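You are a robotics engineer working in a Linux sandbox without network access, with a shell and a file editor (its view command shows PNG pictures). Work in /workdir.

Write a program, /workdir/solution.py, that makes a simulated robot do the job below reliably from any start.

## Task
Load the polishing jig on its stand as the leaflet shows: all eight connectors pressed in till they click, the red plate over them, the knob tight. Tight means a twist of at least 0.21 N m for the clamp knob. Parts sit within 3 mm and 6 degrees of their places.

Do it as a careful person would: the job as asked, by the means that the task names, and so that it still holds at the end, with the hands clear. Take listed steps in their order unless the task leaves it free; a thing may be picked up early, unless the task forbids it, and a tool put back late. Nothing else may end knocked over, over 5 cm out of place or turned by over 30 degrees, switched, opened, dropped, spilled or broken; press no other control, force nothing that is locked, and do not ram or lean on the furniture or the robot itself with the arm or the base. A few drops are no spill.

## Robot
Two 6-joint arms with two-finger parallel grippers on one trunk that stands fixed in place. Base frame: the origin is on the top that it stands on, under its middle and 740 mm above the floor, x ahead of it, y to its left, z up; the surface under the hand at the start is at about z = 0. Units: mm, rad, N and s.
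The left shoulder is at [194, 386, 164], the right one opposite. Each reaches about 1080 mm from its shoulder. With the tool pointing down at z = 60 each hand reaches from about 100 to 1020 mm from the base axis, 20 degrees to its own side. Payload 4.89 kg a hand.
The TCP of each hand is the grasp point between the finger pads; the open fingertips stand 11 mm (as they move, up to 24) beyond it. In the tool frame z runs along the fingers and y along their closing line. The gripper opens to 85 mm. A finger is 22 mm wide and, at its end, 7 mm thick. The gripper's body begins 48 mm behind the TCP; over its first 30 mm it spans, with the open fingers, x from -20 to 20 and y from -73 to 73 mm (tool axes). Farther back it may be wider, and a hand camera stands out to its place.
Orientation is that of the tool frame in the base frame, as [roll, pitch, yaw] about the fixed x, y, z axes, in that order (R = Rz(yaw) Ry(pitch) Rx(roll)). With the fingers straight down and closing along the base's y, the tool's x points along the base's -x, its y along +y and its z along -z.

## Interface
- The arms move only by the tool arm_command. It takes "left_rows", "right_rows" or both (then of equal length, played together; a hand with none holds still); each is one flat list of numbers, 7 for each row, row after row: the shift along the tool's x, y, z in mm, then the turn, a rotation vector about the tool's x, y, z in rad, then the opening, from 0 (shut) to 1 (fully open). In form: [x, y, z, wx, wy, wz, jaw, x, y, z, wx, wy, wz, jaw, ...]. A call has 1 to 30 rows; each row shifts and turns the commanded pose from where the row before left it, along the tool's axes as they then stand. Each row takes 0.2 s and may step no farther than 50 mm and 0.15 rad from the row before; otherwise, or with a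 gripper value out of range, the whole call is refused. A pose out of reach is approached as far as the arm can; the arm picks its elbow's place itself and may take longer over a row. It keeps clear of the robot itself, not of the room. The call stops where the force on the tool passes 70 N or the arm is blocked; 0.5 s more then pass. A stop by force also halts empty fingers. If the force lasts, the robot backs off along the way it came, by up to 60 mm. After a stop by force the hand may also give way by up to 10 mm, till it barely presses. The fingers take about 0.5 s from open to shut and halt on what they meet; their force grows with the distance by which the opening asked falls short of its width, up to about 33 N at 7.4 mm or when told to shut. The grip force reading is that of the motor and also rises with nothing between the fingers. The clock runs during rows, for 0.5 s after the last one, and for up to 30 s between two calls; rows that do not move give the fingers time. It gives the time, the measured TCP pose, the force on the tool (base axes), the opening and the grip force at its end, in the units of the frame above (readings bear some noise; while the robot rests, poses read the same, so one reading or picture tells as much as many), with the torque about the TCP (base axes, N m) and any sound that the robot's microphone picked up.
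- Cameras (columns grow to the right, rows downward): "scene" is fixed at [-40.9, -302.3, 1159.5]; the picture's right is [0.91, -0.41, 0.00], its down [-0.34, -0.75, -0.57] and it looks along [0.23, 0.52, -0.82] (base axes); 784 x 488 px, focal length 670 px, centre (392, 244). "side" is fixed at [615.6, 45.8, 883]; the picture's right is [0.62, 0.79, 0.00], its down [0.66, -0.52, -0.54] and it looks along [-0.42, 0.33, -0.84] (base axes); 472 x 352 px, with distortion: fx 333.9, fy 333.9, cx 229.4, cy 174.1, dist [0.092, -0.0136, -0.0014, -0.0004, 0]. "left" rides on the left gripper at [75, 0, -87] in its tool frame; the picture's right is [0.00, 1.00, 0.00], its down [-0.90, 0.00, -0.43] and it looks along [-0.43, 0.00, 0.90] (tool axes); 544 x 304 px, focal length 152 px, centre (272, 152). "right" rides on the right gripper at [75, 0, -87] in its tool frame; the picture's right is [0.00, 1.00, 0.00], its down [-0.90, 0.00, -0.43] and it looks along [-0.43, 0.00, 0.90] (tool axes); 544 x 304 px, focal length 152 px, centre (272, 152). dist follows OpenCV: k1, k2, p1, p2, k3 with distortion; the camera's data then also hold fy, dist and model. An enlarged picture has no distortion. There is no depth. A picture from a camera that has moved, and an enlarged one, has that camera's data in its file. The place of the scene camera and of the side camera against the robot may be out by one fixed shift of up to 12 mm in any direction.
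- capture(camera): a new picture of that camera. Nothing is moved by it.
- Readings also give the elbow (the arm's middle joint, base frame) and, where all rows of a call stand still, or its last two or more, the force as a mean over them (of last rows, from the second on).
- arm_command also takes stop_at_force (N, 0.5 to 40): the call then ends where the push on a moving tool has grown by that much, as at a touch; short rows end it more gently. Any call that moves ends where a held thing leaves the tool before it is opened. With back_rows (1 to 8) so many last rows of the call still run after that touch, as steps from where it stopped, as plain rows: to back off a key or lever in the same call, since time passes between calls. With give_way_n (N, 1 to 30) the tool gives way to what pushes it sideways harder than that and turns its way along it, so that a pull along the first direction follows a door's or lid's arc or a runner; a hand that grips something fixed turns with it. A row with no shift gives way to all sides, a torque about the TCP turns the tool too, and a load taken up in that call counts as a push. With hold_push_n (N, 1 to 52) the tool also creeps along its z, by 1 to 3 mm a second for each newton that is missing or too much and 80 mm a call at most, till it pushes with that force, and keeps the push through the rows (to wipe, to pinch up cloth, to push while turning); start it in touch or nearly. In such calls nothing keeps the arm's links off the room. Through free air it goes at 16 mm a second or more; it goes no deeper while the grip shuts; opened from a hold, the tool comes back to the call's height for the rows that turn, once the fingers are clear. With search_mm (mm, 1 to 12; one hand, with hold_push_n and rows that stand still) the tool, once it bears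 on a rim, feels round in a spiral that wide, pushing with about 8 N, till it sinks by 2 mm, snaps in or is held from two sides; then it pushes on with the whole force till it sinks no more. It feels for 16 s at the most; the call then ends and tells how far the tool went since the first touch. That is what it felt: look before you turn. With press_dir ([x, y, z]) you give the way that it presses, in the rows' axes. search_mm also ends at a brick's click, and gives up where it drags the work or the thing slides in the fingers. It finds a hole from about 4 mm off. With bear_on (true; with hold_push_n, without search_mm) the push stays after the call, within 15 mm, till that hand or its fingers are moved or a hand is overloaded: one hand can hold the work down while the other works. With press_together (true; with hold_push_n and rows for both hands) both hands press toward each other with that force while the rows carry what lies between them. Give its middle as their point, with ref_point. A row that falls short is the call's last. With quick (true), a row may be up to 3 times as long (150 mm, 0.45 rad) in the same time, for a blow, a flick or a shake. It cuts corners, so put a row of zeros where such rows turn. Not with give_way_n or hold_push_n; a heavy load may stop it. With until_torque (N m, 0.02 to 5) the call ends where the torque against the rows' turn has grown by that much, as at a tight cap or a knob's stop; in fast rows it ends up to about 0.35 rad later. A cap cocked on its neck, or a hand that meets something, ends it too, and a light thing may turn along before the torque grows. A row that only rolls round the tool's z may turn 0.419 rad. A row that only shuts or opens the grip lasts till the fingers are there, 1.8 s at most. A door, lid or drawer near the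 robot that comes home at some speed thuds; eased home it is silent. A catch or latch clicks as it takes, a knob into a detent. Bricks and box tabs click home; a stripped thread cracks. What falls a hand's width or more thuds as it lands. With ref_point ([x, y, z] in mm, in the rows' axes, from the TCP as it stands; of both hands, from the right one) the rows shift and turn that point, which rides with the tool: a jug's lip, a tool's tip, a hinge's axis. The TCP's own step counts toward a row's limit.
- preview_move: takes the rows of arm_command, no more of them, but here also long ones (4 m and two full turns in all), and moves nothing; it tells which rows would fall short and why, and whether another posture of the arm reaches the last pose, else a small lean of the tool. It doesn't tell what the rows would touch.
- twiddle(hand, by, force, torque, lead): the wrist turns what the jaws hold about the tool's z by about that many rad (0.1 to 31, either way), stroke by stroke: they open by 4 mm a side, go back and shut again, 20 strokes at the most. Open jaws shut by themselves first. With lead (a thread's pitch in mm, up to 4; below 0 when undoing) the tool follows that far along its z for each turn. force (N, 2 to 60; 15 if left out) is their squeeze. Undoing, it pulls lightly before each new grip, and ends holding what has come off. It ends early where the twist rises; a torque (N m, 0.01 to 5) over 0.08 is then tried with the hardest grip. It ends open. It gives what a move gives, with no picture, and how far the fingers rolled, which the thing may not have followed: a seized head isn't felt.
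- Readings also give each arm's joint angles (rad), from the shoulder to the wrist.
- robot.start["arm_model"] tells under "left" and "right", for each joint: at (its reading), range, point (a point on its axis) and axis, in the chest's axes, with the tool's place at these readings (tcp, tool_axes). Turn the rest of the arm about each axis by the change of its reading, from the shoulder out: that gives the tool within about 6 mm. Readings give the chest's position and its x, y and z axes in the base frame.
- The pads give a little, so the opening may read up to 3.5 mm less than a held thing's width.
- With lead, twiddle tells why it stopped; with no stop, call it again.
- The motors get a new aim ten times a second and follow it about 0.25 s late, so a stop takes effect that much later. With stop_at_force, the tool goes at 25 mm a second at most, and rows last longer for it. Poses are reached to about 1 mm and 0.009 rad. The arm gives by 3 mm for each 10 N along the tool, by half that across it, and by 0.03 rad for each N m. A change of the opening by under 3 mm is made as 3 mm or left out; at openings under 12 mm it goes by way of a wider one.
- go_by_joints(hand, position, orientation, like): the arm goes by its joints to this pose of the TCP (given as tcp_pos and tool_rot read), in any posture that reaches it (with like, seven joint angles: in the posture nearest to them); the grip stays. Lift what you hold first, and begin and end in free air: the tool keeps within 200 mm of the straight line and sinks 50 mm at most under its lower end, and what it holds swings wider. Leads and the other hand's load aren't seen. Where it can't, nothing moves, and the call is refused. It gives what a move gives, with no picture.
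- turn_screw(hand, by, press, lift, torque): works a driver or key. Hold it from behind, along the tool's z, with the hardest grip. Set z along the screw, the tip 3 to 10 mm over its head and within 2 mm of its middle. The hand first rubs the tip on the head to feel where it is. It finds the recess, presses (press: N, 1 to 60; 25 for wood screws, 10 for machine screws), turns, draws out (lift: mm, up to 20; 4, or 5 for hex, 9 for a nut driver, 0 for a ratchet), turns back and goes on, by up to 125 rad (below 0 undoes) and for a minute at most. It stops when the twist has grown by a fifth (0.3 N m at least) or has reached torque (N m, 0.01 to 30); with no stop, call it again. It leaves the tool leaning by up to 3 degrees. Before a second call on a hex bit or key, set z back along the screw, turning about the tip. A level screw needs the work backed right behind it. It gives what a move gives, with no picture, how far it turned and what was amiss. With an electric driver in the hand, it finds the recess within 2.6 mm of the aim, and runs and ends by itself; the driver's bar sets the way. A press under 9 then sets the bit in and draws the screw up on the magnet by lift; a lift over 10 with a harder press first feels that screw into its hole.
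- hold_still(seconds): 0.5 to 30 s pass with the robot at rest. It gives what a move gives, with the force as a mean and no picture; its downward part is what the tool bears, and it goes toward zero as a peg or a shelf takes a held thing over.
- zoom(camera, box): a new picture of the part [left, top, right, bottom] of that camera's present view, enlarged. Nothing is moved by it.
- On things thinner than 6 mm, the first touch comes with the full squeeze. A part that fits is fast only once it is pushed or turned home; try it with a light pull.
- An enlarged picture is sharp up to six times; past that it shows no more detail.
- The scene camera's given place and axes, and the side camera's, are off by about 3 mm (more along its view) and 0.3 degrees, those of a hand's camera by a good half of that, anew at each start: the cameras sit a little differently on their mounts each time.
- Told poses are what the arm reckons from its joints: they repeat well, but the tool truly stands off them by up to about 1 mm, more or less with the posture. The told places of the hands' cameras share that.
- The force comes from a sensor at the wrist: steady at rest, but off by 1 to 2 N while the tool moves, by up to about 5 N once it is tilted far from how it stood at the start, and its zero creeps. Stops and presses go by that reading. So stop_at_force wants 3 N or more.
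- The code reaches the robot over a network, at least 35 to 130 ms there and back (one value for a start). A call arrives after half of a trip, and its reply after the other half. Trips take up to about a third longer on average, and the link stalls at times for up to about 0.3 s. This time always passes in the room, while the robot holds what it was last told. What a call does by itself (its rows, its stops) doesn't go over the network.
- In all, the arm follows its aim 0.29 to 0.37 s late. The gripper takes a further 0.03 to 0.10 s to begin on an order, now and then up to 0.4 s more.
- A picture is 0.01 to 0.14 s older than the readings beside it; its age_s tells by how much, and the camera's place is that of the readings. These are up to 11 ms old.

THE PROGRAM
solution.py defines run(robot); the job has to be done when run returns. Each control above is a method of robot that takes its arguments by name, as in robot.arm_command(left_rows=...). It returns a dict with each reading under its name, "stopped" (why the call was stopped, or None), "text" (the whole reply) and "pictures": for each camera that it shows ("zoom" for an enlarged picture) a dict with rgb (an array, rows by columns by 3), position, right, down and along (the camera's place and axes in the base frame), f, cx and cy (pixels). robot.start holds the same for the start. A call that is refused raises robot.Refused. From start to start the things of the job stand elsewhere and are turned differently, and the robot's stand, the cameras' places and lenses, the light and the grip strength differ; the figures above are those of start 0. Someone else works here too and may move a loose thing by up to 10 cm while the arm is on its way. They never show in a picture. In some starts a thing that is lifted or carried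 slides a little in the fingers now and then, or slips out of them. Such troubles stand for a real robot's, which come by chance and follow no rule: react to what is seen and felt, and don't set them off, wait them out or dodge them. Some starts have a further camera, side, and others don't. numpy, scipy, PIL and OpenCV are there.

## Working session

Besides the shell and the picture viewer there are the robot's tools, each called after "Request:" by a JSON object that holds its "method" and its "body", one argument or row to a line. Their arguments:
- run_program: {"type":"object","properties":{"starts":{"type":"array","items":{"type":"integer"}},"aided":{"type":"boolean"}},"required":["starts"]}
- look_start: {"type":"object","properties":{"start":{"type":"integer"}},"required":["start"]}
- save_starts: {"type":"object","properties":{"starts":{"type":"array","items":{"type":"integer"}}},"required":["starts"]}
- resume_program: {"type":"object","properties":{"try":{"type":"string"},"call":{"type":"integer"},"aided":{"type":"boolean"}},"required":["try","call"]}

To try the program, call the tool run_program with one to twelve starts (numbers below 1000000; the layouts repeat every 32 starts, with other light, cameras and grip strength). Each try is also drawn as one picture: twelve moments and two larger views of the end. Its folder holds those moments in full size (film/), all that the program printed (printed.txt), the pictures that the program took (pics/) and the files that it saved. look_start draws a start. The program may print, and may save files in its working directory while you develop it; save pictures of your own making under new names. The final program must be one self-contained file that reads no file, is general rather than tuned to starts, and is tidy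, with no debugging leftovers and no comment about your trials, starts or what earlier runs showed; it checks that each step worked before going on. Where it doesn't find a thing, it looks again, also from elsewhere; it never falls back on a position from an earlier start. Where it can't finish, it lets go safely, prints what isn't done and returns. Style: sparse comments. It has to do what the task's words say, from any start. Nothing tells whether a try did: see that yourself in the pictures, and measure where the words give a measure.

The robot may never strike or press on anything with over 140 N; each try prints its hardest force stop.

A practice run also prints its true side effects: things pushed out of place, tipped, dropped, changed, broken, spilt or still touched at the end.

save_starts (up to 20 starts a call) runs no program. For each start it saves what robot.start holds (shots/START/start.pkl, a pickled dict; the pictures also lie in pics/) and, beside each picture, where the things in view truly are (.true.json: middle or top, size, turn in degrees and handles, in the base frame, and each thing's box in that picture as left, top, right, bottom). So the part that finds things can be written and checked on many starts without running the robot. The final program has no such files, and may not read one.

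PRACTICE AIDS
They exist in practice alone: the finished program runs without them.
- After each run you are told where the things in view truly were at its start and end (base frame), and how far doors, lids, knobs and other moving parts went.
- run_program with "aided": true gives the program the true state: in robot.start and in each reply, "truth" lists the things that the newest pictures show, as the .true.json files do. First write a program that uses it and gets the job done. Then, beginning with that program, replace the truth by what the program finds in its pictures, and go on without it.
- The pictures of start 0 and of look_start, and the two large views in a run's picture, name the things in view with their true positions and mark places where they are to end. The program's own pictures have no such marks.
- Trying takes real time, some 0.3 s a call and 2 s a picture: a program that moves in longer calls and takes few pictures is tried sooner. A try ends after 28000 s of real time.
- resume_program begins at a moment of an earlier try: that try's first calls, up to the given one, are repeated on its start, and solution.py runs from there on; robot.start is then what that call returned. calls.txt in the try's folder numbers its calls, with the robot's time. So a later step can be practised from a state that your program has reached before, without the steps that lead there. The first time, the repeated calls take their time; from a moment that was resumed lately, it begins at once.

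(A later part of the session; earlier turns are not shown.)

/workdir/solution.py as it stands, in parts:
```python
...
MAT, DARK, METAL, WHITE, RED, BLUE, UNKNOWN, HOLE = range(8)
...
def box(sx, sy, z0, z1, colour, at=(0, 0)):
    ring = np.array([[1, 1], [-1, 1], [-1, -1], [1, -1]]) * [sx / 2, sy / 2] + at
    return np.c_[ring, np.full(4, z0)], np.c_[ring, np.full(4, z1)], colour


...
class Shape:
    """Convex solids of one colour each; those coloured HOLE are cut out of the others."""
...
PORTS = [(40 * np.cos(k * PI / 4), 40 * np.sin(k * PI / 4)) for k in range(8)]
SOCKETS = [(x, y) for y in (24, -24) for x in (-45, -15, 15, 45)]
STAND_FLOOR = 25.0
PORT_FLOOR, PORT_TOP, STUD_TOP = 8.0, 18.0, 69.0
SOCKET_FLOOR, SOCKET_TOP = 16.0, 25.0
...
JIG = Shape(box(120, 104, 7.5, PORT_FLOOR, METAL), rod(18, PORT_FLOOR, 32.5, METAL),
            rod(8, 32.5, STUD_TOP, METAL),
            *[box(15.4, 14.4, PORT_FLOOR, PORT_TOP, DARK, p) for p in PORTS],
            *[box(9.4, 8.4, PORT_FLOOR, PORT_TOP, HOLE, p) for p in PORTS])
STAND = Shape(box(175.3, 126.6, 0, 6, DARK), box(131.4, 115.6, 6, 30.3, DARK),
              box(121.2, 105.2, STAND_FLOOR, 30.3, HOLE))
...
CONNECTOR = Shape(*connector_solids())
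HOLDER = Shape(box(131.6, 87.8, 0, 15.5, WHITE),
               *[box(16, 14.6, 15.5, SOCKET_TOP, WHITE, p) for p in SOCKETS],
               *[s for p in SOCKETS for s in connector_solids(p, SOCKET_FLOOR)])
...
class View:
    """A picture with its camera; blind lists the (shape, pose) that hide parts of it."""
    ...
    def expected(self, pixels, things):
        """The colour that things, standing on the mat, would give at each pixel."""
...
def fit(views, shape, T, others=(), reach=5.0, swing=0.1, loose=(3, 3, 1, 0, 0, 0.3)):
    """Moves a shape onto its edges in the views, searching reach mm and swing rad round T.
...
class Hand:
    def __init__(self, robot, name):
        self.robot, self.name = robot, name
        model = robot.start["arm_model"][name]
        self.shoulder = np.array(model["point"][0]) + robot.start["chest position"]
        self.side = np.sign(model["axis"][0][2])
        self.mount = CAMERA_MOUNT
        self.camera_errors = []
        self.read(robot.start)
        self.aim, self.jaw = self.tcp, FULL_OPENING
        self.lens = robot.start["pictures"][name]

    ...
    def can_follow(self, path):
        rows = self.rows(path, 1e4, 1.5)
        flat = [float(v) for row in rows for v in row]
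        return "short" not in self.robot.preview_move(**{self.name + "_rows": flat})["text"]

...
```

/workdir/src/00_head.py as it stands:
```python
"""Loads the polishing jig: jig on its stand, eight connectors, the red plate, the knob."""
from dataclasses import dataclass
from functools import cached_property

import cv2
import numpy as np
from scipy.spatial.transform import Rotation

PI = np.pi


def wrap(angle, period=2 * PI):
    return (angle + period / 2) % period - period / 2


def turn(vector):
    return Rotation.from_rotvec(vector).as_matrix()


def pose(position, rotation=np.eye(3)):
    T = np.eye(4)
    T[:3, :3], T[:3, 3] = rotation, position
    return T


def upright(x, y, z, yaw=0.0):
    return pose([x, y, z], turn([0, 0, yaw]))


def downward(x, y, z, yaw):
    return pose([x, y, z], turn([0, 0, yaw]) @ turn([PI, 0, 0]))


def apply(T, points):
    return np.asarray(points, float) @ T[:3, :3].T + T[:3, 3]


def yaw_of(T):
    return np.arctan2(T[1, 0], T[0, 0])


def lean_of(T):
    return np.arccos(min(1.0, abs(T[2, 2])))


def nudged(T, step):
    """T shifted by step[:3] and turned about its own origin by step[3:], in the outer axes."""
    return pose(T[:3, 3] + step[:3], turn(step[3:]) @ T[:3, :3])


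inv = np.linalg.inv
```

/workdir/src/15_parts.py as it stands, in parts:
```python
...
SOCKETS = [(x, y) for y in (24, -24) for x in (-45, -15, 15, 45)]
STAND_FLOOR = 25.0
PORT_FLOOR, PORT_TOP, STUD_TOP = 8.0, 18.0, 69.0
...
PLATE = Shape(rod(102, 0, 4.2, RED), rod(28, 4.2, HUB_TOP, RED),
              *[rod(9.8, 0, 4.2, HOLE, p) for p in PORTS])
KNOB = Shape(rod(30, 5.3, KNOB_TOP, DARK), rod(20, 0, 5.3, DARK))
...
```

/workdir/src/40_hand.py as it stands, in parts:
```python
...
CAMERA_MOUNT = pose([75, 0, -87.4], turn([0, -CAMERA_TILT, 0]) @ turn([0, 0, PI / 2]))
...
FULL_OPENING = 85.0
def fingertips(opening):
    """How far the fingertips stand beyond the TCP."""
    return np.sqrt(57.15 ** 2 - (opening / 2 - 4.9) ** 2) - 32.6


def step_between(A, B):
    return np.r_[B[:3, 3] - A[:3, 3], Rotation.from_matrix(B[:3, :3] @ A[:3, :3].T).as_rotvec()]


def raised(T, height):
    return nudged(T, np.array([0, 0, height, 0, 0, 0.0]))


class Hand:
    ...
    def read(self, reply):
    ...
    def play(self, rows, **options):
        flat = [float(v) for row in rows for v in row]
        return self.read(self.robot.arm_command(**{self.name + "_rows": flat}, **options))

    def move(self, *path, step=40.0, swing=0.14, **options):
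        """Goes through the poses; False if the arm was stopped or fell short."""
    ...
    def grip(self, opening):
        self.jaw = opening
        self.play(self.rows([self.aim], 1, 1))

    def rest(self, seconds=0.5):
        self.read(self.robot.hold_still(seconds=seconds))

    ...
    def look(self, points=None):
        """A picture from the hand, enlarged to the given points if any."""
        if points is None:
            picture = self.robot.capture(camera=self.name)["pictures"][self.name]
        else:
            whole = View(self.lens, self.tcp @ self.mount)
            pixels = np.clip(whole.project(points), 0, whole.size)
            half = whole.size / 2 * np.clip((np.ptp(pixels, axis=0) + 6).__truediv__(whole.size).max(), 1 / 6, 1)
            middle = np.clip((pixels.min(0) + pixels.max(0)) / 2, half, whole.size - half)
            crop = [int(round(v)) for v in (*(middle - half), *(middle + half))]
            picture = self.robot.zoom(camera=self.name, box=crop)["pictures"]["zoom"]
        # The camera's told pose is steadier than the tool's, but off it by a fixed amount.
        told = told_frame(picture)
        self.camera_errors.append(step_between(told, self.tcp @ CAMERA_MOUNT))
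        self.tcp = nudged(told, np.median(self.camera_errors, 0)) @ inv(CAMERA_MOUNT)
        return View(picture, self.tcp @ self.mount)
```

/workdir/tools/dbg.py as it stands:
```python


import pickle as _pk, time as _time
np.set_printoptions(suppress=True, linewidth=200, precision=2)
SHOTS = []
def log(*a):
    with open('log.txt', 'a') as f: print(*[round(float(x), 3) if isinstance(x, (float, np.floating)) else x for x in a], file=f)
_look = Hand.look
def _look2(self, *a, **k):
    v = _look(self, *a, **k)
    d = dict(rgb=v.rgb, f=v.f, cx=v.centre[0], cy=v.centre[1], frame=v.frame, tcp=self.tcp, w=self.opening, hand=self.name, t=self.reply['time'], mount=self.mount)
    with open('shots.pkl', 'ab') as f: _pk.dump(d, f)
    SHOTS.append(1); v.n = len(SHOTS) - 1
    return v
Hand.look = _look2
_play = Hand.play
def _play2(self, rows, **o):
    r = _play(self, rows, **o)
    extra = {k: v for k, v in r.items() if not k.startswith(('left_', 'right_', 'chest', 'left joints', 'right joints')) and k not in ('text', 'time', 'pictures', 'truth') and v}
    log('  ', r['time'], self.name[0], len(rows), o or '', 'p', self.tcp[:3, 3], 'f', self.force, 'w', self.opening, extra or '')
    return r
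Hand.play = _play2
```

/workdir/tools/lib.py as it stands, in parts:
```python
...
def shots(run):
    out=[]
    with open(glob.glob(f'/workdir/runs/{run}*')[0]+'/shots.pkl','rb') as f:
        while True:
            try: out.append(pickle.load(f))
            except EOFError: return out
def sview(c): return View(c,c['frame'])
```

View /workdir/out/a.png

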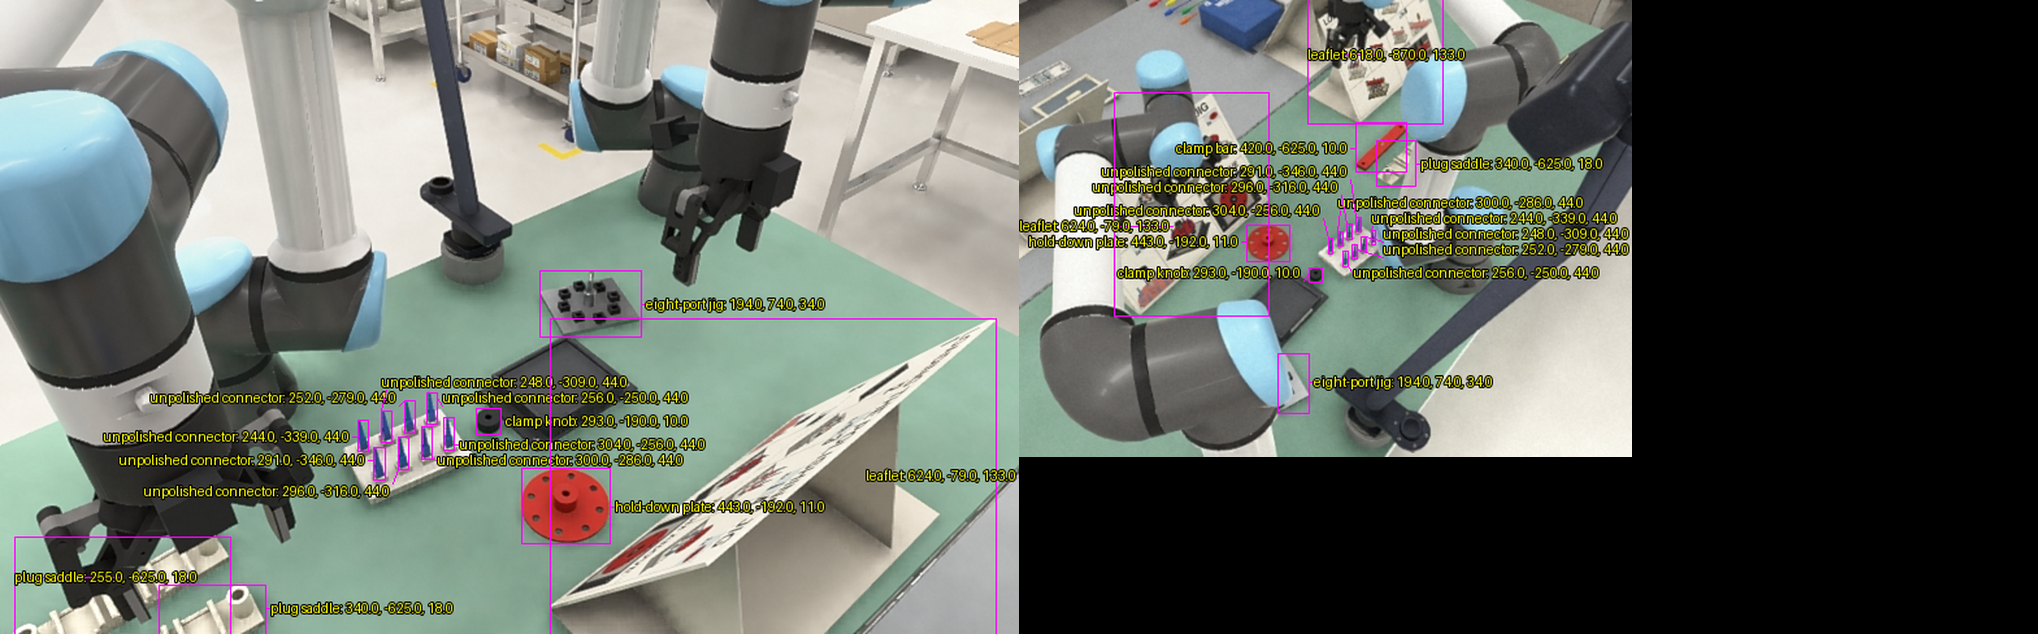

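```bash
cd /workdir; python3 - <<'E'
s=open('src/40_hand.py').read()
s=s.replace('''def step_between''','''# The gripper's shapes are outlines in the tool's y and z, drawn out along its x.
SIDEWAYS = pose([0, 0, 0], np.array([[0, 0, 1], [1, 0, 0], [0, 1, 0]]))


def slab(outline, half_width, colour=UNKNOWN):
    ring = cv2.convexHull(np.array(outline, np.float32))[:, 0].astype(float)
    return (*(np.c_[ring, np.full(len(ring), x)] for x in (-half_width, half_width)), colour)


@lru_cache
def gripper(opening):
    y, z = opening / 2, fingertips(opening)
    knuckle = (60 + opening / 15, -63 - opening / 4)
    finger = [([(y, z), (y + 7, z), (y + 13, z - 6), (y + 13, z - 37), (y, z - 37)], 11.2),
              ([(y, z - 37), (y + 13, z - 37), (y + 27, z - 44), (y + 31, z - 52), (y, z - 52)], 14.5),
              ([(y + 30, z - 47), (y + 20, z - 52), (30, -90), np.add(knuckle, 4), (knuckle[0], -92)], 14.5),
              ([(y + 2, z - 39), (y + 14, z - 39), (20, -80), (7, -80)], 18.5)]
    palm = slab([(-20, -46), (20, -46), (41, -72), (38, -250), (-38, -250), (-41, -72)], 20)
    wrist = slab([(-38, -85), (38, -85), (38, -250), (-38, -250)], 38)
    return Shape(palm, wrist, *[slab(np.multiply(outline, [side, 1]), half)
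                                for outline, half in finger for side in (1, -1)])


def pad_faces(opening):
    """The finger pads as the camera sees them, with the tool's y as the shape's z."""
    tip, gap = fingertips(opening), opening / 2
    arc = 5 * np.array([[1, 0], [0.87, 0.5], [0.5, 0.87], [0, 1]]) + [6, tip - 5]
    outline = [*arc, *arc * [-1, 1], (11, tip - 37), (-11, tip - 37)]
    low, high, _ = slab(outline, 3.25)
    return Shape(*[(low + [0, 0, z], high + [0, 0, z], DARK) for z in (gap + 3.25, -gap - 3.25)],
                 *[box(22, 30, z, z + 24, UNKNOWN, (0, tip - 21)) for z in (gap + 6.5, -gap - 30.5)])


def step_between''',1)
s=s.replace('''            half = whole.size / 2 * np.clip((np.ptp(pixels, axis=0) + 6).__truediv__(whole.size).max(), 1 / 6, 1)
''','''            share = (np.ptp(pixels, axis=0) + 6) / whole.size
            half = whole.size / 2 * np.clip(share.max(), 1 / 6, 1)
''')
s=s.replace('''        return View(picture, self.tcp @ self.mount)''','''        return View(picture, self.tcp @ self.mount, [(gripper(round(self.opening)), self.tcp @ SIDEWAYS)])

    def calibrate(self):
        """Finds how the camera sits on the hand from where it sees the open fingers."""
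        self.grip(FULL_OPENING)
        view = self.look(apply(self.tcp, [[11, 54, 18], [11, -54, -20], [-11, 0, 0]]))
        view.blind = []
        pads, T = pad_faces(self.opening), self.tcp @ pose([0, 0, 0], turn([PI / 2, 0, 0]))
        fits = [fit([view], pads, raised(T, dz), reach=6, swing=0, loose=(3, 3, 3, 0, 0, 0))
                for dz in (-4, -2, 0, 2, 4)]
        best = max(fits, key=lambda f: f.score)
        best = fit([view], pads, best.T, reach=0, loose=(3, 3, 3, 0, 0, 0))
        if best.score > 0.85:
            self.mount = pose(-apply(inv(self.tcp), best.T[:3, 3])) @ self.mount
        return best.score > 0.85''')
open('src/40_hand.py','w').write(s)
s=open('src/00_head.py').read()
s=s.replace('import cached_property','import cached_property, lru_cache')
open('src/00_head.py','w').write(s)
E
cat > exp1.py <<'E'


def fmt(T): return f"{T[:3,3]} yaw {np.degrees(yaw_of(T)):.2f} lean {np.degrees(lean_of(T)):.2f}"
def txt(h): log('    TEXT', h.reply['text'].split('time:')[0][:600].replace('\n',' | '))
def measure(h, shape, T, poses, reach=6, swing=.1, others=(), loose=(3,3,1,0,0,.3)):
    vs=[]
    for P in poses:
        h.move(P); h.rest(); vs.append(h.look(apply(T,shape.corners*1.08)))
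        f=fit(vs[-1:],shape,T,others,reach,swing,loose); T=f.T; log('  view',vs[-1].n,fmt(T),f.score,f.count)
    f=fit(vs,shape,T,others,0,0,loose); log('measure',fmt(f.T),f.score,f.count)
    return f.T
def over(T,z,yaw,back=0): return downward(*T[:2,3],z,yaw)@pose([-back,0,0])
def near(a,b,period): return b+wrap(a-b,period)
def setup(robot):
    L,R=Hand(robot,'left'),Hand(robot,'right')
    for h in (L,R): h.move(pose([*h.tcp[:2,3],330],h.tcp[:3,:3]))
    L.move(downward(380,420,330,PI))
    R.move(downward(380,-200,330,PI)); h=R
    h.move(downward(330,60,200,PI)); h.rest(); log('cal',h.calibrate(),h.mount[:3,3]-CAMERA_MOUNT[:3,3])
    return L,R
def run(robot):
    L,h=setup(robot)
    S=upright(300,-79,0,PI/2); J=upright(194,74,0,np.radians(69))
    S=measure(h,STAND,S,[over(S,130,PI,75),over(S,110,PI)])
    y=near(yaw_of(J)+PI-yaw_of(S),PI,PI)
    J=measure(h,JIG,J,[over(J,130,y,75),over(J,110,y)])
    y=near(yaw_of(J)+PI-yaw_of(S),PI,PI)
    h.grip(30); G=over(J,19.5+fingertips(18),y)
    h.move(raised(G,70)); h.move(G,step=15); h.rest(); f0=h.force
    h.grip(0); h.rest(); txt(h); log('grip',h.opening,h.force,h.reply['right_grasp_force'])
    held=inv(h.tcp)@J
    h.move(raised(G,50),step=10); h.rest(); log('weight',h.force-f0,h.torque)
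    v=h.look(apply(h.tcp@held,JIG.corners)); f=fit([v],JIG,h.tcp@held,reach=3,swing=.05,loose=(3,3,3,.05,.05,.1)); log('held',fmt(held),'->',fmt(inv(h.tcp)@f.T),f.score)
    tgt=upright(*S[:2,3],STAND_FLOOR,near(yaw_of(S),yaw_of(J),PI))
    P=downward(*S[:2,3],G[2,3]+STAND_FLOOR,PI); P[:2,3]+=S[:2,3]-(P@held)[:2,3]
    h.move(raised(P,25)); h.move(raised(P,9),step=10); h.rest(); h.look()
    h.move(raised(P,-6),step=2,stop_at_force=6); txt(h); h.rest(); log('rest',h.tcp[:3,3],h.force,'bottom',(h.tcp@held)[2,3])
    h.play([[0,0,0,0,0,0,0]]*2); h.play([[0,0,-2,0,0,0,0]]);h.play([[0,0,2,0,0,0,0]]); h.aim=h.tcp
    h.grip(30); h.move(raised(P,70),step=20)
    J=measure(h,JIG,tgt,[over(tgt,140,PI,75),over(tgt,125,PI)],others=[(STAND,S)],loose=(3,3,3,0,0,.3))
    H=upright(273.9,-297.6,0,np.radians(82))
    y=near(yaw_of(H)+PI/2,PI,PI)
    H=measure(h,HOLDER,H,[over(H,140,y,75),over(H,125,y)])
    y=near(yaw_of(H)+PI/2,PI,PI)
    for n,(k,mode) in enumerate([(1,'step'),(3,'push'),(5,'search')]):
        C=H@pose([*SOCKETS[n],SOCKET_FLOOR]); G=over(C,C[2,3]+16+fingertips(9),y)
        h.grip(17); h.move(raised(G,55)); h.move(G,step=15); h.rest(); f0=h.force
        h.grip(0); h.rest(); log('grip',h.opening,h.force-f0,h.reply['right_grasp_force'])
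        held=inv(G)@C
        h.move(raised(G,15),step=3); h.move(raised(G,65),step=20); h.rest()
        v=h.look(apply(h.tcp,[[15,15,50],[-15,-15,0]])); f=fit([v],CONNECTOR,h.tcp@held,reach=2,swing=0,loose=(1,1,1,0,0,0)); log('held',v.n,fmt(held),'->',fmt(inv(h.tcp)@f.T),f.score,f.count)
        port=J@pose([*PORTS[k],PORT_FLOOR]); P=over(port,port[2,3]+16+fingertips(9),near(yaw_of(J)+PI/2,PI,PI))
        h.move(raised(P,70)); h.move(raised(P,15),step=15); h.rest(); h.look(apply(h.tcp,[[15,15,60],[-15,-15,10]]))
        log('target z',P[2,3])
        if mode=='step':
            for d in range(12,-14,-1):
                h.move(raised(P,d)); txt(h) if h.reply['stopped'] else 0
                if h.force[2]>40: break
        elif mode=='push':
            h.move(raised(P,11.5)); h.play([[0,0,0,0,0,0,0]]*15,hold_push_n=30); txt(h)
        else:
            h.move(raised(P,11.5)@pose([2,1.5,0])); h.play([[0,0,0,0,0,0,0]]*5,hold_push_n=30,search_mm=4); txt(h)
        h.rest(); h.look(apply(h.tcp,[[15,15,60],[-15,-15,10]])); log('end',h.tcp[:3,3]-P[:3,3],h.force)
        h.aim=h.tcp; h.grip(15); h.move(raised(P,70),step=15); h.look(apply(J,JIG.corners))
E
cat src/*.py tools/dbg.py exp1.py > solution.py; python3 -c "
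import sys; sys.path.insert(0,'tools')
from lib import *
S=shots('009'); s=S[-1]; v=sview(s)
g=np.stack(np.meshgrid(np.arange(0,544,2),np.arange(0,304,2)),-1).reshape(-1,2)
seen,_=v.expected(g,[(gripper(85),s['tcp']@SIDEWAYS)]); print((seen==UNKNOWN).mean())
print(fit([v],pad_faces(85.1),s['tcp']@pose([0,0,0],turn([PI/2,0,0])),reach=6,swing=0,loose=(3,3,3,0,0,0)).score)"
```

```text
0.20382643188854488
1.0
```

Request:
{"method": "run_program", "body": {
  "starts": [1]
}}

```text
start 1: the program ran to its end; ended at 164 s after 139 calls; force stops 0; side effects: none; picture: runs/011_start1/film.png
truly, at the start (base frame, mm): eight-port jig middle [194.0, 74.0, 34.0], turned -111.0 degrees; hold-down plate middle [443.0, -192.0, 11.0], turned 173.0 degrees; clamp knob middle [293.0, -190.0, 10.0], turned -109.0 degrees; unpolished connector middle [256.0, -250.0, 44.0], turned -98.0 degrees; unpolished connector middle [252.0, -279.0, 44.0], turned -98.0 degrees; unpolished connector middle [248.0, -309.0, 44.0], turned -98.0 degrees; unpolished connector middle [244.0, -339.0, 44.0], turned -98.0 degrees; unpolished connector middle [304.0, -256.0, 44.0], turned -98.0 degrees; unpolished connector middle [300.0, -286.0, 44.0], turned -98.0 degrees; unpolished connector middle [296.0, -316.0, 44.0], turned -98.0 degrees; unpolished connector middle [291.0, -346.0, 44.0], turned -98.0 degrees; leaflet middle [624.0, -79.0, 133.0], turned -89.0 degrees; clamp bar middle [420.0, -625.0, 10.0], turned -89.0 degrees; plug saddle middle [340.0, -625.0, 18.0], turned -92.0 degrees; plug saddle middle [255.0, -625.0, 18.0], turned -88.0 degrees; leaflet middle [618.0, -870.0, 133.0], turned -90.0 degrees
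truly, at the end (base frame, mm): eight-port jig middle [300.0, -80.0, 56.0], turned -90.0 degrees; hold-down plate middle [443.0, -192.0, 11.0], turned 173.0 degrees; clamp knob middle [293.0, -190.0, 10.0], turned -109.0 degrees; unpolished connector middle [256.0, -250.0, 44.0], turned -98.0 degrees; unpolished connector middle [328.0, -108.0, 58.0], turned -90.0 degrees; unpolished connector middle [248.0, -309.0, 44.0], turned -98.0 degrees; unpolished connector middle [244.0, -339.0, 44.0], turned -98.0 degrees; unpolished connector middle [304.0, -256.0, 44.0], turned -98.0 degrees; unpolished connector middle [300.0, -286.0, 44.0], turned -98.0 degrees; unpolished connector middle [296.0, -316.0, 44.0], turned -98.0 degrees; unpolished connector middle [291.0, -346.0, 44.0], turned -98.0 degrees; connector holder middle [274.0, -298.0, 13.0], turned -98.0 degrees; leaflet middle [624.0, -79.0, 133.0], turned -89.0 degrees
```

```bash
cd /workdir; cut -c1-420 runs/011_start1/log.txt
```

```text
   1.0 l 1  p [473.  -38.7 330. ] f [ 0.1 -0.5  0. ] w 85.1 
   1.9 r 1  p [ 499.4 -558.9  329.9] f [-1.1 -0.5  0.4] w 85.1 
   5.1 l 12  p [378.9 420.5 329.9] f [0.1 0.1 0.3] w 85.1 
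   7.9 r 10  p [ 379.6 -199.6  329.9] f [-0.8 -0.3  1. ] w 85.1 
   10.2 r 8  p [329.9  59.8 200.3] f [-0.6 -0.9  0.8] w 85.1 
   12.3 r 1  p [330.2  59.6 200.5] f [-0.49 -1.05  0.91] w 85.1 
cal True [ 2.37  1.82 -2.14]
   14.2 r 5  p [375.2 -78.7 130.5] f [-1.  -0.5  0.7] w 85.1 
  view 1 [300.31 -79.31  -0.  ] yaw 90.10 lean 0.00 0.98 202
   16.7 r 2  p [300.5 -79.3 110.5] f [-0.5  0.2  0.7] w 85.1 
  view 2 [299.71 -79.49   0.02] yaw 90.07 lean 0.00 0.991 232
measure [300.16 -79.38  -1.01] yaw 90.03 lean 0.00 0.947 431
   19.6 r 4  p [263.9  47.3 129.8] f [-1.5 -0.6  1.1] w 85.1 
  view 3 [194.21  74.57   0.76] yaw 69.50 lean 0.00 1.0 532
   22.3 r 2  p [194.1  73.7 109.9] f [-0.3 -0.4  0.1] w 85.1 
  view 4 [193.97  74.36   0.75] yaw 69.47 lean 0.00 0.97 625
measure [194.1   74.4    0.58] yaw 69.47 lean 0.00 0.985 1157
   25.2 r 1  p [194.6  73.6 110. ] f [-0.31 -0.26  0.26] w 29.5 
   26.2 r 1  p [193.7  74.5 114.1] f [-1.3 -0.1  0.5] w 29.5 
   27.9 r 5  p [194.7  74.2  44.1] f [-0.7  0.2  1. ] w 29.5 
   30.2 r 1  p [194.6  74.   44.1] f [-1.31 -0.86  1.65] w 18.0 
    TEXT 
grip 18.0 [-1.42 -1.01  1.58] 34.7
   33.1 r 5  p [194.7  74.2  94.2] f [-1.5  0.  -3.9] w 18.0 
weight [-0.71 -0.36 -4.99] [ 0.01 -0.22 -0.01]
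held [ 0.45  0.13 43.52] yaw 89.93 lean 0.18 -> [ 0.5   0.03 43.4 ] yaw 89.81 lean 0.28 0.881
   36.2 r 5  p [300.6 -79.7  94.3] f [-0.3 -0.2 -2.9] w 18.0 
   37.4 r 2  p [300.6 -79.8  78.4] f [-1.1 -0.5 -2.6] w 18.0 
   41.1 r 8 {'stop_at_force': 6} p [301.3 -79.3  66.3] f [-1.1 -0.5 -2.1] w 18.0 {'stopped': "stopped in row 8 (right hand): the force on the tool changed by as much as was asked; the commanded pose now lies on the row's line, as far along as the tool got", 'stopped in row 8 (right hand)': "the force on the tool changed by as much as was asked; the commanded pose now lies on the row's line, as far along as the tool g
    TEXT 
rest [301.3 -79.3  66.3] [-1.05 -0.4  -2.16] bottom 22.774
   43.3 r 2  p [301.3 -79.3  66.3] f [-1.01 -0.38 -2.23] w 18.0 
   44.3 r 1  p [301.1 -79.   68.1] f [-0.8 -0.5 -2.7] w 18.0 
   45.3 r 1  p [301.2 -79.1  66.3] f [-0.9 -0.5 -2.3] w 18.0 
   46.4 r 1  p [301.2 -79.1  66.3] f [-1.11 -0.53  0.5 ] w 30.4 
   48.0 r 4  p [300.7 -79.9 138.8] f [-1.3 -0.1  0.1] w 30.4 
   49.2 r 2  p [375.8 -79.5 139.6] f [-0.6  0.   0.4] w 30.4 
  view 7 [300.68 -79.26  23.  ] yaw 90.15 lean 0.00 1.0 536
   51.8 r 2  p [300.5 -79.8 124.8] f [-0.6 -0.1  0.7] w 30.4 
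  view 8 [300.58 -78.98  22.99] yaw 90.10 lean 0.00 0.962 548
measure [300.64 -79.09  22.84] yaw 90.14 lean 0.00 0.98 1081
   55.3 r 6  p [ 348.3 -308.1  140.2] f [-1.3  0.2  0.6] w 30.4 
  view 9 [ 274.49 -297.55    0.53] yaw 82.13 lean 0.00 0.886 457
   57.9 r 2  p [ 274.1 -298.3  125.5] f [-0.5  0.   1.1] w 30.4 
  view 10 [ 274.55 -297.36    0.7 ] yaw 82.10 lean 0.00 0.858 522
measure [ 274.51 -297.44    0.53] yaw 82.14 lean 0.00 0.864 978
   60.7 r 1  p [ 274.4 -298.3  125.4] f [-0.28 -0.14  1.32] w 17.3 
   61.8 r 2  p [ 253.1 -326.8  116. ] f [-0.3  0.4  0.3] w 17.3 {'right hand out of reach, approached as far as the arm can': "row 2 (row 2: the arm would meet the robot's body; short by 15.0 mm and 0.0 rad)"}
   62.8 r 5  p [ 253.1 -326.8  115.9] f [-0.5  0.1  0.3] w 17.3 {'right hand out of reach, approached as far as the arm can': "row 1 (row 1: the arm would meet the robot's body; short by 12.0 mm and 0.0 rad)"}
   65.1 r 1  p [ 253.1 -326.8  115.9] f [-0.47  0.28  0.29] w 0.0 
grip 0.0 [-0.01 -0.05  0.  ] 25.3
   70.2 r 16  p [ 253.1 -326.8  115.9] f [-0.4  0.2  0.2] w 0.0 
   71.1 r 1  p [ 253.1 -326.8  115.9] f [-0.4  0.2  0.2] w 0.0 {'right hand out of reach, approached as far as the arm can': "row 1 (row 1: the arm would meet the robot's body; short by 16.0 mm and 0.0 rad)"}
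held 11 [-0.    0.   40.55] yaw 90.00 lean 0.00 -> [-2.26 -1.7  40.54] yaw 90.00 lean 0.00 0.0 0
   74.7 r 7  p [270.7 -50.8 140.2] f [-0.7 -0.4  0.8] w 0.0 
   76.2 r 4  p [271.5 -51.1  84.7] f [-1.1 -0.3  1.6] w 0.0 
target z 71.384
   78.4 r 1  p [271.2 -51.1  81.7] f [-0.2 -0.8  1.2] w 0.0 
   79.4 r 1  p [271.4 -51.   80.6] f [-0.6 -0.5  1.3] w 0.0 
   80.3 r 1  p [271.3 -51.1  79.6] f [-1.  -0.6  1.3] w 0.0 
   81.3 r 1  p [271.2 -51.   78.9] f [-1.1 -0.1  1.3] w 0.0 
   82.3 r 1  p [271.2 -50.9  77.9] f [-0.5 -0.6  0.9] w 0.0 
   83.2 r 1  p [271.2 -51.   76.5] f [-0.7 -0.7  0.9] w 0.0 
   84.2 r 1  p [271.1 -51.   75.7] f [-0.8 -0.1  1. ] w 0.0 
   85.2 r 1  p [271.1 -51.1  75.6] f [-0.9 -0.5  0.8] w 0.0 
   86.2 r 1  p [271.2 -50.9  73.8] f [-0.8 -0.3  1. ] w 0.0 
   87.1 r 1  p [271.1 -51.   72.5] f [-0.5 -0.3  0.9] w 0.0 
   88.1 r 1  p [271.2 -51.   71.8] f [-0.5 -0.7  0.8] w 0.0 
   89.1 r 1  p [271.  -51.3  70.7] f [-0.6 -0.8  0.7] w 0.0 
   90.0 r 1  p [271.  -51.3  70.7] f [-0.6 -0.6  0.6] w 0.0 
   91.0 r 1  p [271.2 -51.   68.8] f [-0.9 -1.2  1.1] w 0.0 
   92.0 r 1  p [271.2 -51.1  67.6] f [-0.9 -0.3  1. ] w 0.0 
   93.0 r 1  p [271.2 -51.2  66.7] f [-0.4 -0.5  0.5] w 0.0 
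   93.9 r 1  p [271.2 -51.1  65.8] f [-0.6 -0.5  0.8] w 0.0 
   94.9 r 1  p [271.  -51.1  64.9] f [-0.9 -0.1  0.5] w 0.0 
   95.9 r 1  p [271.  -51.2  64.8] f [-0.9 -0.5  0.4] w 0.0 
   96.8 r 1  p [271.1 -51.1  63.8] f [-1.4 -1.   4. ] w 0.0 
   97.8 r 1  p [271.1 -51.1  63.7] f [-2.  -1.7  6.8] w 0.0 
   98.8 r 1  p [271.1 -51.1  63.7] f [-2.6 -2.1  9.4] w 0.0 
   99.7 r 1  p [271.1 -51.1  63.7] f [-3.4 -2.7 12.1] w 0.0 
   100.7 r 1  p [271.1 -51.1  63.7] f [-3.9 -3.5 15. ] w 0.0 
   101.7 r 1  p [271.2 -51.2  63.7] f [-10.   -5.9  26.9] w 0.0 
   102.6 r 1  p [271.4 -51.1  63.6] f [-16.4  -9.   41.2] w 0.0 
end [-0.83 -0.01 -7.66] [-16.35  -9.09  41.36]
   105.9 r 1  p [271.6 -50.9  63.7] f [-1.06 -0.69  0.98] w 14.8 
   107.9 r 6  p [273.8 -50.8 126.9] f [-0.7 -0.9  0.4] w 14.8 
   109.0 r 1  p [273.8 -50.8 126.9] f [-0.58 -0.78  0.07] w 18.0 
   111.1 r 7  p [ 247.9 -309.   111.6] f [-1.   0.3  0.8] w 18.0 
   112.1 r 4  p [ 247.8 -309.2  106.6] f [-0.8  0.1  0.9] w 18.0 {'right hand out of reach, approached as far as the arm can': "row 1 (row 1: the arm would meet the robot's body; short by 9.0 mm and 0.0 rad)"}
   114.4 r 1  p [ 247.8 -309.2  106.7] f [-0.73  0.4   0.76] w 0.0 
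grip 0.0 [ 0.02 -0.01  0.03] 27.9
   118.6 r 12  p [ 247.8 -309.2  106.7] f [-0.8  0.4  0.6] w 0.0 
   119.6 r 1  p [ 248.1 -309.1  121.8] f [-1.  -0.3  0.6] w 0.0 
held 15 [ 0.    0.   40.55] yaw 90.00 lean 0.00 -> [ 2.62  1.12 40.79] yaw 90.00 lean 0.00 0.091 22
   122.8 r 6  p [ 271.8 -107.3  140. ] f [-1.3 -0.8  0.7] w 0.0 
   124.3 r 4  p [ 272.  -107.6   85.4] f [-0.8 -0.2  0.8] w 0.0 
target z 71.384
   126.5 r 1  p [ 272.1 -107.4   81.8] f [-1.  0.  1.] w 0.0 
   130.3 r 15 {'hold_push_n': 30} p [ 272.1 -107.2   63.8] f [-5.67 -4.24 21.82] w 0.0 
    TEXT 
end [-0.41  0.1  -7.53] [-7.61 -5.71 29.85]
   133.1 r 1  p [ 272.2 -107.1   63.8] f [-0.73 -0.42  0.96] w 14.8 
   135.1 r 6  p [ 272.7 -107.4  131.2] f [-0.5 -0.5 -0.2] w 14.8 
   136.8 r 1  p [ 272.8 -107.4  131.1] f [-0.53 -0.52 -0.2 ] w 18.0 
   138.6 r 5  p [ 253.5 -279.7  112.8] f [-0.6 -0.6  0.9] w 18.0 
   140.1 r 4  p [ 253.3 -279.4   57.3] f [-1.3 -0.2  0.9] w 18.0 
   142.4 r 1  p [ 253.2 -279.3   57.3] f [-1.07 -0.3   0.78] w 8.8 
grip 8.8 [ 0.01 -0.01 -0.01] 35.0
   145.5 r 6  p [ 253.1 -279.3   72.4] f [-0.7 -0.3 -0.5] w 8.8 
   146.8 r 3  p [ 252.7 -279.4  122.1] f [-0.9 -0.2 -0.5] w 8.8 
held 19 [ 0.    0.   40.55] yaw 90.00 lean 0.00 -> [-1.19 -0.22 41.69] yaw 90.00 lean 0.00 0.833 72
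   149.9 r 5  p [ 329.2 -106.6  141.1] f [-0.4 -1.2  0.5] w 8.8 
   151.5 r 4  p [ 328.9 -107.4   86.1] f [-0.3 -0.5  0.1] w 8.8 
target z 71.384
   153.7 r 1  p [ 326.5 -105.5   82.7] f [-0.3 -0.5  0.2] w 8.8 
   159.9 r 5 {'hold_push_n': 30, 'search_mm': 4} p [ 328.8 -107.9   70.6] f [-1.32 -1.1   9.57] w 8.8 {'stopped': 'stopped in row 5 (right hand): it sank and bears again, or is held from two sides; the commanded pose is now the measured one', 'the right tool went since the first touch': [2.1, -2.1, -10.5], 'heard': 'snap', 'stopped in row 5 (right hand)': 'it sank and bears again, or is held from two sides; the comma
    TEXT 
end [-0.18 -0.42 -0.82] [-0.64 -0.07  0.41]
   162.3 r 1  p [ 328.8 -107.9   70.5] f [-0.74 -0.06  0.66] w 14.8 
   164.0 r 5  p [ 328.7 -107.4  141.5] f [-0.9 -0.3 -0.4] w 14.8 
```

```bash
cd /workdir; sed -i 's/^STAND_FLOOR = 25.0/STAND_FLOOR = 22.0/' src/15_parts.py
python3 - <<'E'
import pickle
s=pickle.load(open('/workdir/shots/1/start.pkl','rb'))
print(s['arm_model']['left']['range'],s['arm_model']['right']['range'],s['arm_model']['left']['point'][0]); print([k for k in s])
t=open('/workdir/tools/dbg.py').read()
t=t.replace("""extra = {k: v for k, v in r.items() if not k.startswith(('left_', 'right_', 'chest', 'left joints', 'right joints')) and k not in ('text', 'time', 'pictures', 'truth') and v}""","""extra = {k[:40]: (v[:110] if isinstance(v, str) else v) for k, v in r.items() if not k.startswith(('left_', 'right_', 'chest', 'stopped in')) and k not in ('text', 'time', 'pictures', 'truth') and v}""")
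open('/workdir/tools/dbg.py','w').write(t)
e=open('/workdir/exp1.py').read()
e=e[:e.index('def run(robot)')]+'''
def lean(T,z,yaw,a,w,d): return pose([*T[:2,3],z],downward(0,0,0,yaw)[:3,:3]@turn([0,a,0]))@pose([0,0,-(fingertips(w)-d)])
def down(h): return [float(v) for v in h.aim[:3,:3].T@[0,0,-1]]
def brief(r): log('    R',{k[:30]:v for k,v in r.items() if not k.startswith(('left_','chest','right_j','right_e')) and k not in('text','pictures') and v})
def run(robot):
    t0=_time.time()
    L,h=setup(robot)
    S=upright(300,-79,0,PI/2); J=upright(194,74,0,np.radians(69))
    S=measure(h,STAND,S,[over(S,110,PI)])
    y=near(yaw_of(J)+PI-yaw_of(S),PI,PI)
    J=measure(h,JIG,J,[over(J,110,y)])
    y=near(yaw_of(J)+PI-yaw_of(S),PI,PI)
    h.grip(30); G=over(J,19.5+fingertips(18),y)
    h.move(raised(G,70)); h.move(G,step=15); h.grip(0)
    held=inv(h.tcp)@J
    h.move(raised(G,50),step=10)
    tgt=upright(*S[:2,3],STAND_FLOOR,near(yaw_of(S),yaw_of(J),PI))
    P=downward(*S[:2,3],G[2,3]+STAND_FLOOR,PI); P[:2,3]+=S[:2,3]-(P@held)[:2,3]+[2.5,2]
    h.move(raised(P,25)); h.move(raised(P,11),step=10)
    h.play([[0,0,0,0,0,0,0]]*5,hold_push_n=12,search_mm=5); h.aim=h.tcp; log('bottom',(h.tcp@held)[:3,3])
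    h.grip(30); h.move(raised(P,70),step=20)
    J=measure(h,JIG,tgt,[over(tgt,125,PI)],others=[(STAND,S)],loose=(3,3,3,0,0,.3))
    H=upright(273.9,-297.6,0,np.radians(82))
    H=measure(h,HOLDER,H,[over(H,140,PI,75)])
    h.move(downward(330,-300,200,PI))
    y0=yaw_of(H); y1=yaw_of(J)
    # socket, port, hand yaw at pick / at place (quarter turns from the part's x), lean
    for n,k,qa,qb,a in [(7,1,1,1,.3),(6,3,1,1,.5),(5,5,1,1,-.3),(4,7,1,1,0),(3,0,2,0,0),(2,2,2,2,0),(1,4,2,2,0),(0,6,2,2,0)]:
        w=9 if qa%2 else 8
        C=H@pose([*SOCKETS[n],SOCKET_FLOOR]); z=max(22,12.5+6*np.cos(a)+11*abs(np.sin(a)))
        G=lean(C,SOCKET_FLOOR+z,y0+qa*PI/2,a,w,6)
        if not h.can_follow([raised(G,65),G]): log('skip',n); continue
        h.grip(16); h.move(raised(G,65)); h.move(G,step=15); h.grip(0); log('grip',n,k,a,h.opening,h.force)
        h.move(raised(G,15),step=5); h.move(raised(G,75),step=20)
        port=J@pose([*PORTS[k],PORT_FLOOR]); P=lean(port,30+z,y1+qb*PI/2,a,w,6)
        h.move(*([downward(300,-150,150,PI)] if qa!=qb else []),raised(P,70)); h.move(raised(P,13),step=15); h.rest(); h.look(apply(h.tcp,[[15,15,60],[-15,-15,10]]))
        h.play([[0,0,0,0,0,0,0]]*5,hold_push_n=30,search_mm=4,press_dir=down(h))
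        log('end',h.tcp[:3,3]-P[:3,3],h.force)
        h.aim=h.tcp; h.grip(15); h.move(raised(P,70),step=15)
        if qa!=qb: h.move(downward(300,-150,150,PI))
    h.move(over(J,160,PI)); h.look(apply(J,JIG.corners))
    h.grip(42)
    Pl=upright(443,-192,0,np.radians(173-180)); Pl=measure(h,PLATE,Pl,[over(Pl,130,PI)],swing=.39)
    y=near(yaw_of(Pl),PI,PI/4); G=lean(Pl,15,y,0,28,8)
    h.move(G,step=15); h.grip(0); h.rest(); f0=h.force; h.move(raised(G,105),step=20); h.rest(); log('weight',h.force-f0)
    P=lean(J,22+33+15,near(y1,PI,PI/4),0,28,8); h.move(raised(P,50)); h.move(raised(P,39),step=5); h.rest(); h.look(apply(J,JIG.corners))
    h.move(raised(P,-4),step=4,stop_at_force=5); log('end',h.tcp[:3,3]-P[:3,3])
    h.play([[0,0,0,0,0,0,0]]*5,hold_push_n=12,search_mm=4); h.aim=h.tcp; log('end',h.tcp[:3,3]-P[:3,3])
    h.grip(38); h.move(raised(P,70),step=15); h.look(apply(J,JIG.corners)); h.grip(44)
    K=upright(293,-190,0); K=measure(h,KNOB,K,[over(K,130,PI,60),over(K,110,PI)],swing=0,loose=(3,3,0,0,0,0))
    G=lean(K,13,PI,0,30,8.5); h.move(G,step=15); h.grip(0); log('knob',h.opening); h.move(raised(G,105),step=20)
    P=lean(J,22+69+13,PI,0,30,8.5); h.move(raised(P,15)); h.move(raised(P,5),step=5); h.rest(); h.look(apply(J,JIG.corners))
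    h.move(raised(P,-20),step=2,stop_at_force=4); log('end',h.tcp[:3,3]-P[:3,3]); h.rest(); h.look(apply(h.tcp,[[25,25,60],[-25,-25,0]]))
    log('KNOB READY',_time.time()-t0)
    for i in range(4):
        r=h.read(robot.twiddle(hand='right',by=6.28,lead=1.25,torque=.25)); brief(r); h.aim=h.tcp; h.look(apply(h.tcp,[[25,25,60],[-25,-25,0]]))
    h.jaw=44; h.move(raised(h.tcp,80))
'''
open('/workdir/exp1.py','w').write(e)
E
cat src/*.py tools/dbg.py exp1.py > solution.py
```

```text
[[-2.96706, 2.96706], [-1.65806, 1.95477], [0.0, 0.0], [0.03491, 2.86234], [-1.15192, 4.76475], [-2.96706, 2.96706], [-3.05433, 3.05433]] [[-2.96706, 2.96706], [-1.65806, 1.95477], [0.0, 0.0], [0.03491, 2.86234], [-1.15192, 4.76475], [-2.96706, 2.96706], [-3.05433, 3.05433]] [60.0, 420.0, 0.0]
['stopped', 'text', 'time', 'left_tcp_pos', 'left_tool_rot', 'left_force', 'left_ft_torque', 'left_opening', 'left_grasp_force', 'left_joint angles', 'left_elbow', 'right_tcp_pos', 'right_tool_rot', 'right_force', 'right_ft_torque', 'right_opening', 'right_grasp_force', 'right_joint angles', 'right_elbow', 'chest position', 'chest axes', 'pictures', 'arm_model']
```

Request:
{"method": "run_program", "body": {
  "starts": [1]
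}}

```text
start 1: the program ran to its end; ended at 362 s after 164 calls; force stops 0; side effects: none; picture: runs/012_start1/film.png
truly, at the start (base frame, mm): eight-port jig middle [194.0, 74.0, 34.0], turned -111.0 degrees; hold-down plate middle [443.0, -192.0, 11.0], turned 173.0 degrees; clamp knob middle [293.0, -190.0, 10.0], turned -109.0 degrees; unpolished connector middle [256.0, -250.0, 44.0], turned -98.0 degrees; unpolished connector middle [252.0, -279.0, 44.0], turned -98.0 degrees; unpolished connector middle [248.0, -309.0, 44.0], turned -98.0 degrees; unpolished connector middle [244.0, -339.0, 44.0], turned -98.0 degrees; unpolished connector middle [304.0, -256.0, 44.0], turned -98.0 degrees; unpolished connector middle [300.0, -286.0, 44.0], turned -98.0 degrees; unpolished connector middle [296.0, -316.0, 44.0], turned -98.0 degrees; unpolished connector middle [291.0, -346.0, 44.0], turned -98.0 degrees; leaflet middle [624.0, -79.0, 133.0], turned -89.0 degrees; clamp bar middle [420.0, -625.0, 10.0], turned -89.0 degrees; plug saddle middle [340.0, -625.0, 18.0], turned -92.0 degrees; plug saddle middle [255.0, -625.0, 18.0], turned -88.0 degrees; leaflet middle [618.0, -870.0, 133.0], turned -90.0 degrees
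truly, at the end (base frame, mm): eight-port jig middle [300.0, -80.0, 56.0], turned -91.0 degrees; hold-down plate middle [300.0, -80.0, 68.0], turned 177.0 degrees; clamp knob middle [300.0, -80.0, 90.0], turned -103.0 degrees; unpolished connector middle [300.0, -40.0, 58.0], turned 89.0 degrees; unpolished connector middle [260.0, -79.0, 58.0], turned -91.0 degrees; unpolished connector middle [299.0, -120.0, 58.0], turned -91.0 degrees; unpolished connector middle [244.0, -339.0, 44.0], turned -98.0 degrees; unpolished connector middle [273.0, -51.0, 62.0], turned -91.0 degrees; unpolished connector middle [272.0, -107.0, 61.0], turned -92.0 degrees; unpolished connector middle [296.0, -316.0, 44.0], turned -98.0 degrees; unpolished connector middle [329.0, -52.0, 58.0], turned -90.0 degrees; connector holder middle [274.0, -298.0, 13.0], turned -98.0 degrees; leaflet middle [624.0, -79.0, 133.0], turned -89.0 degrees
```

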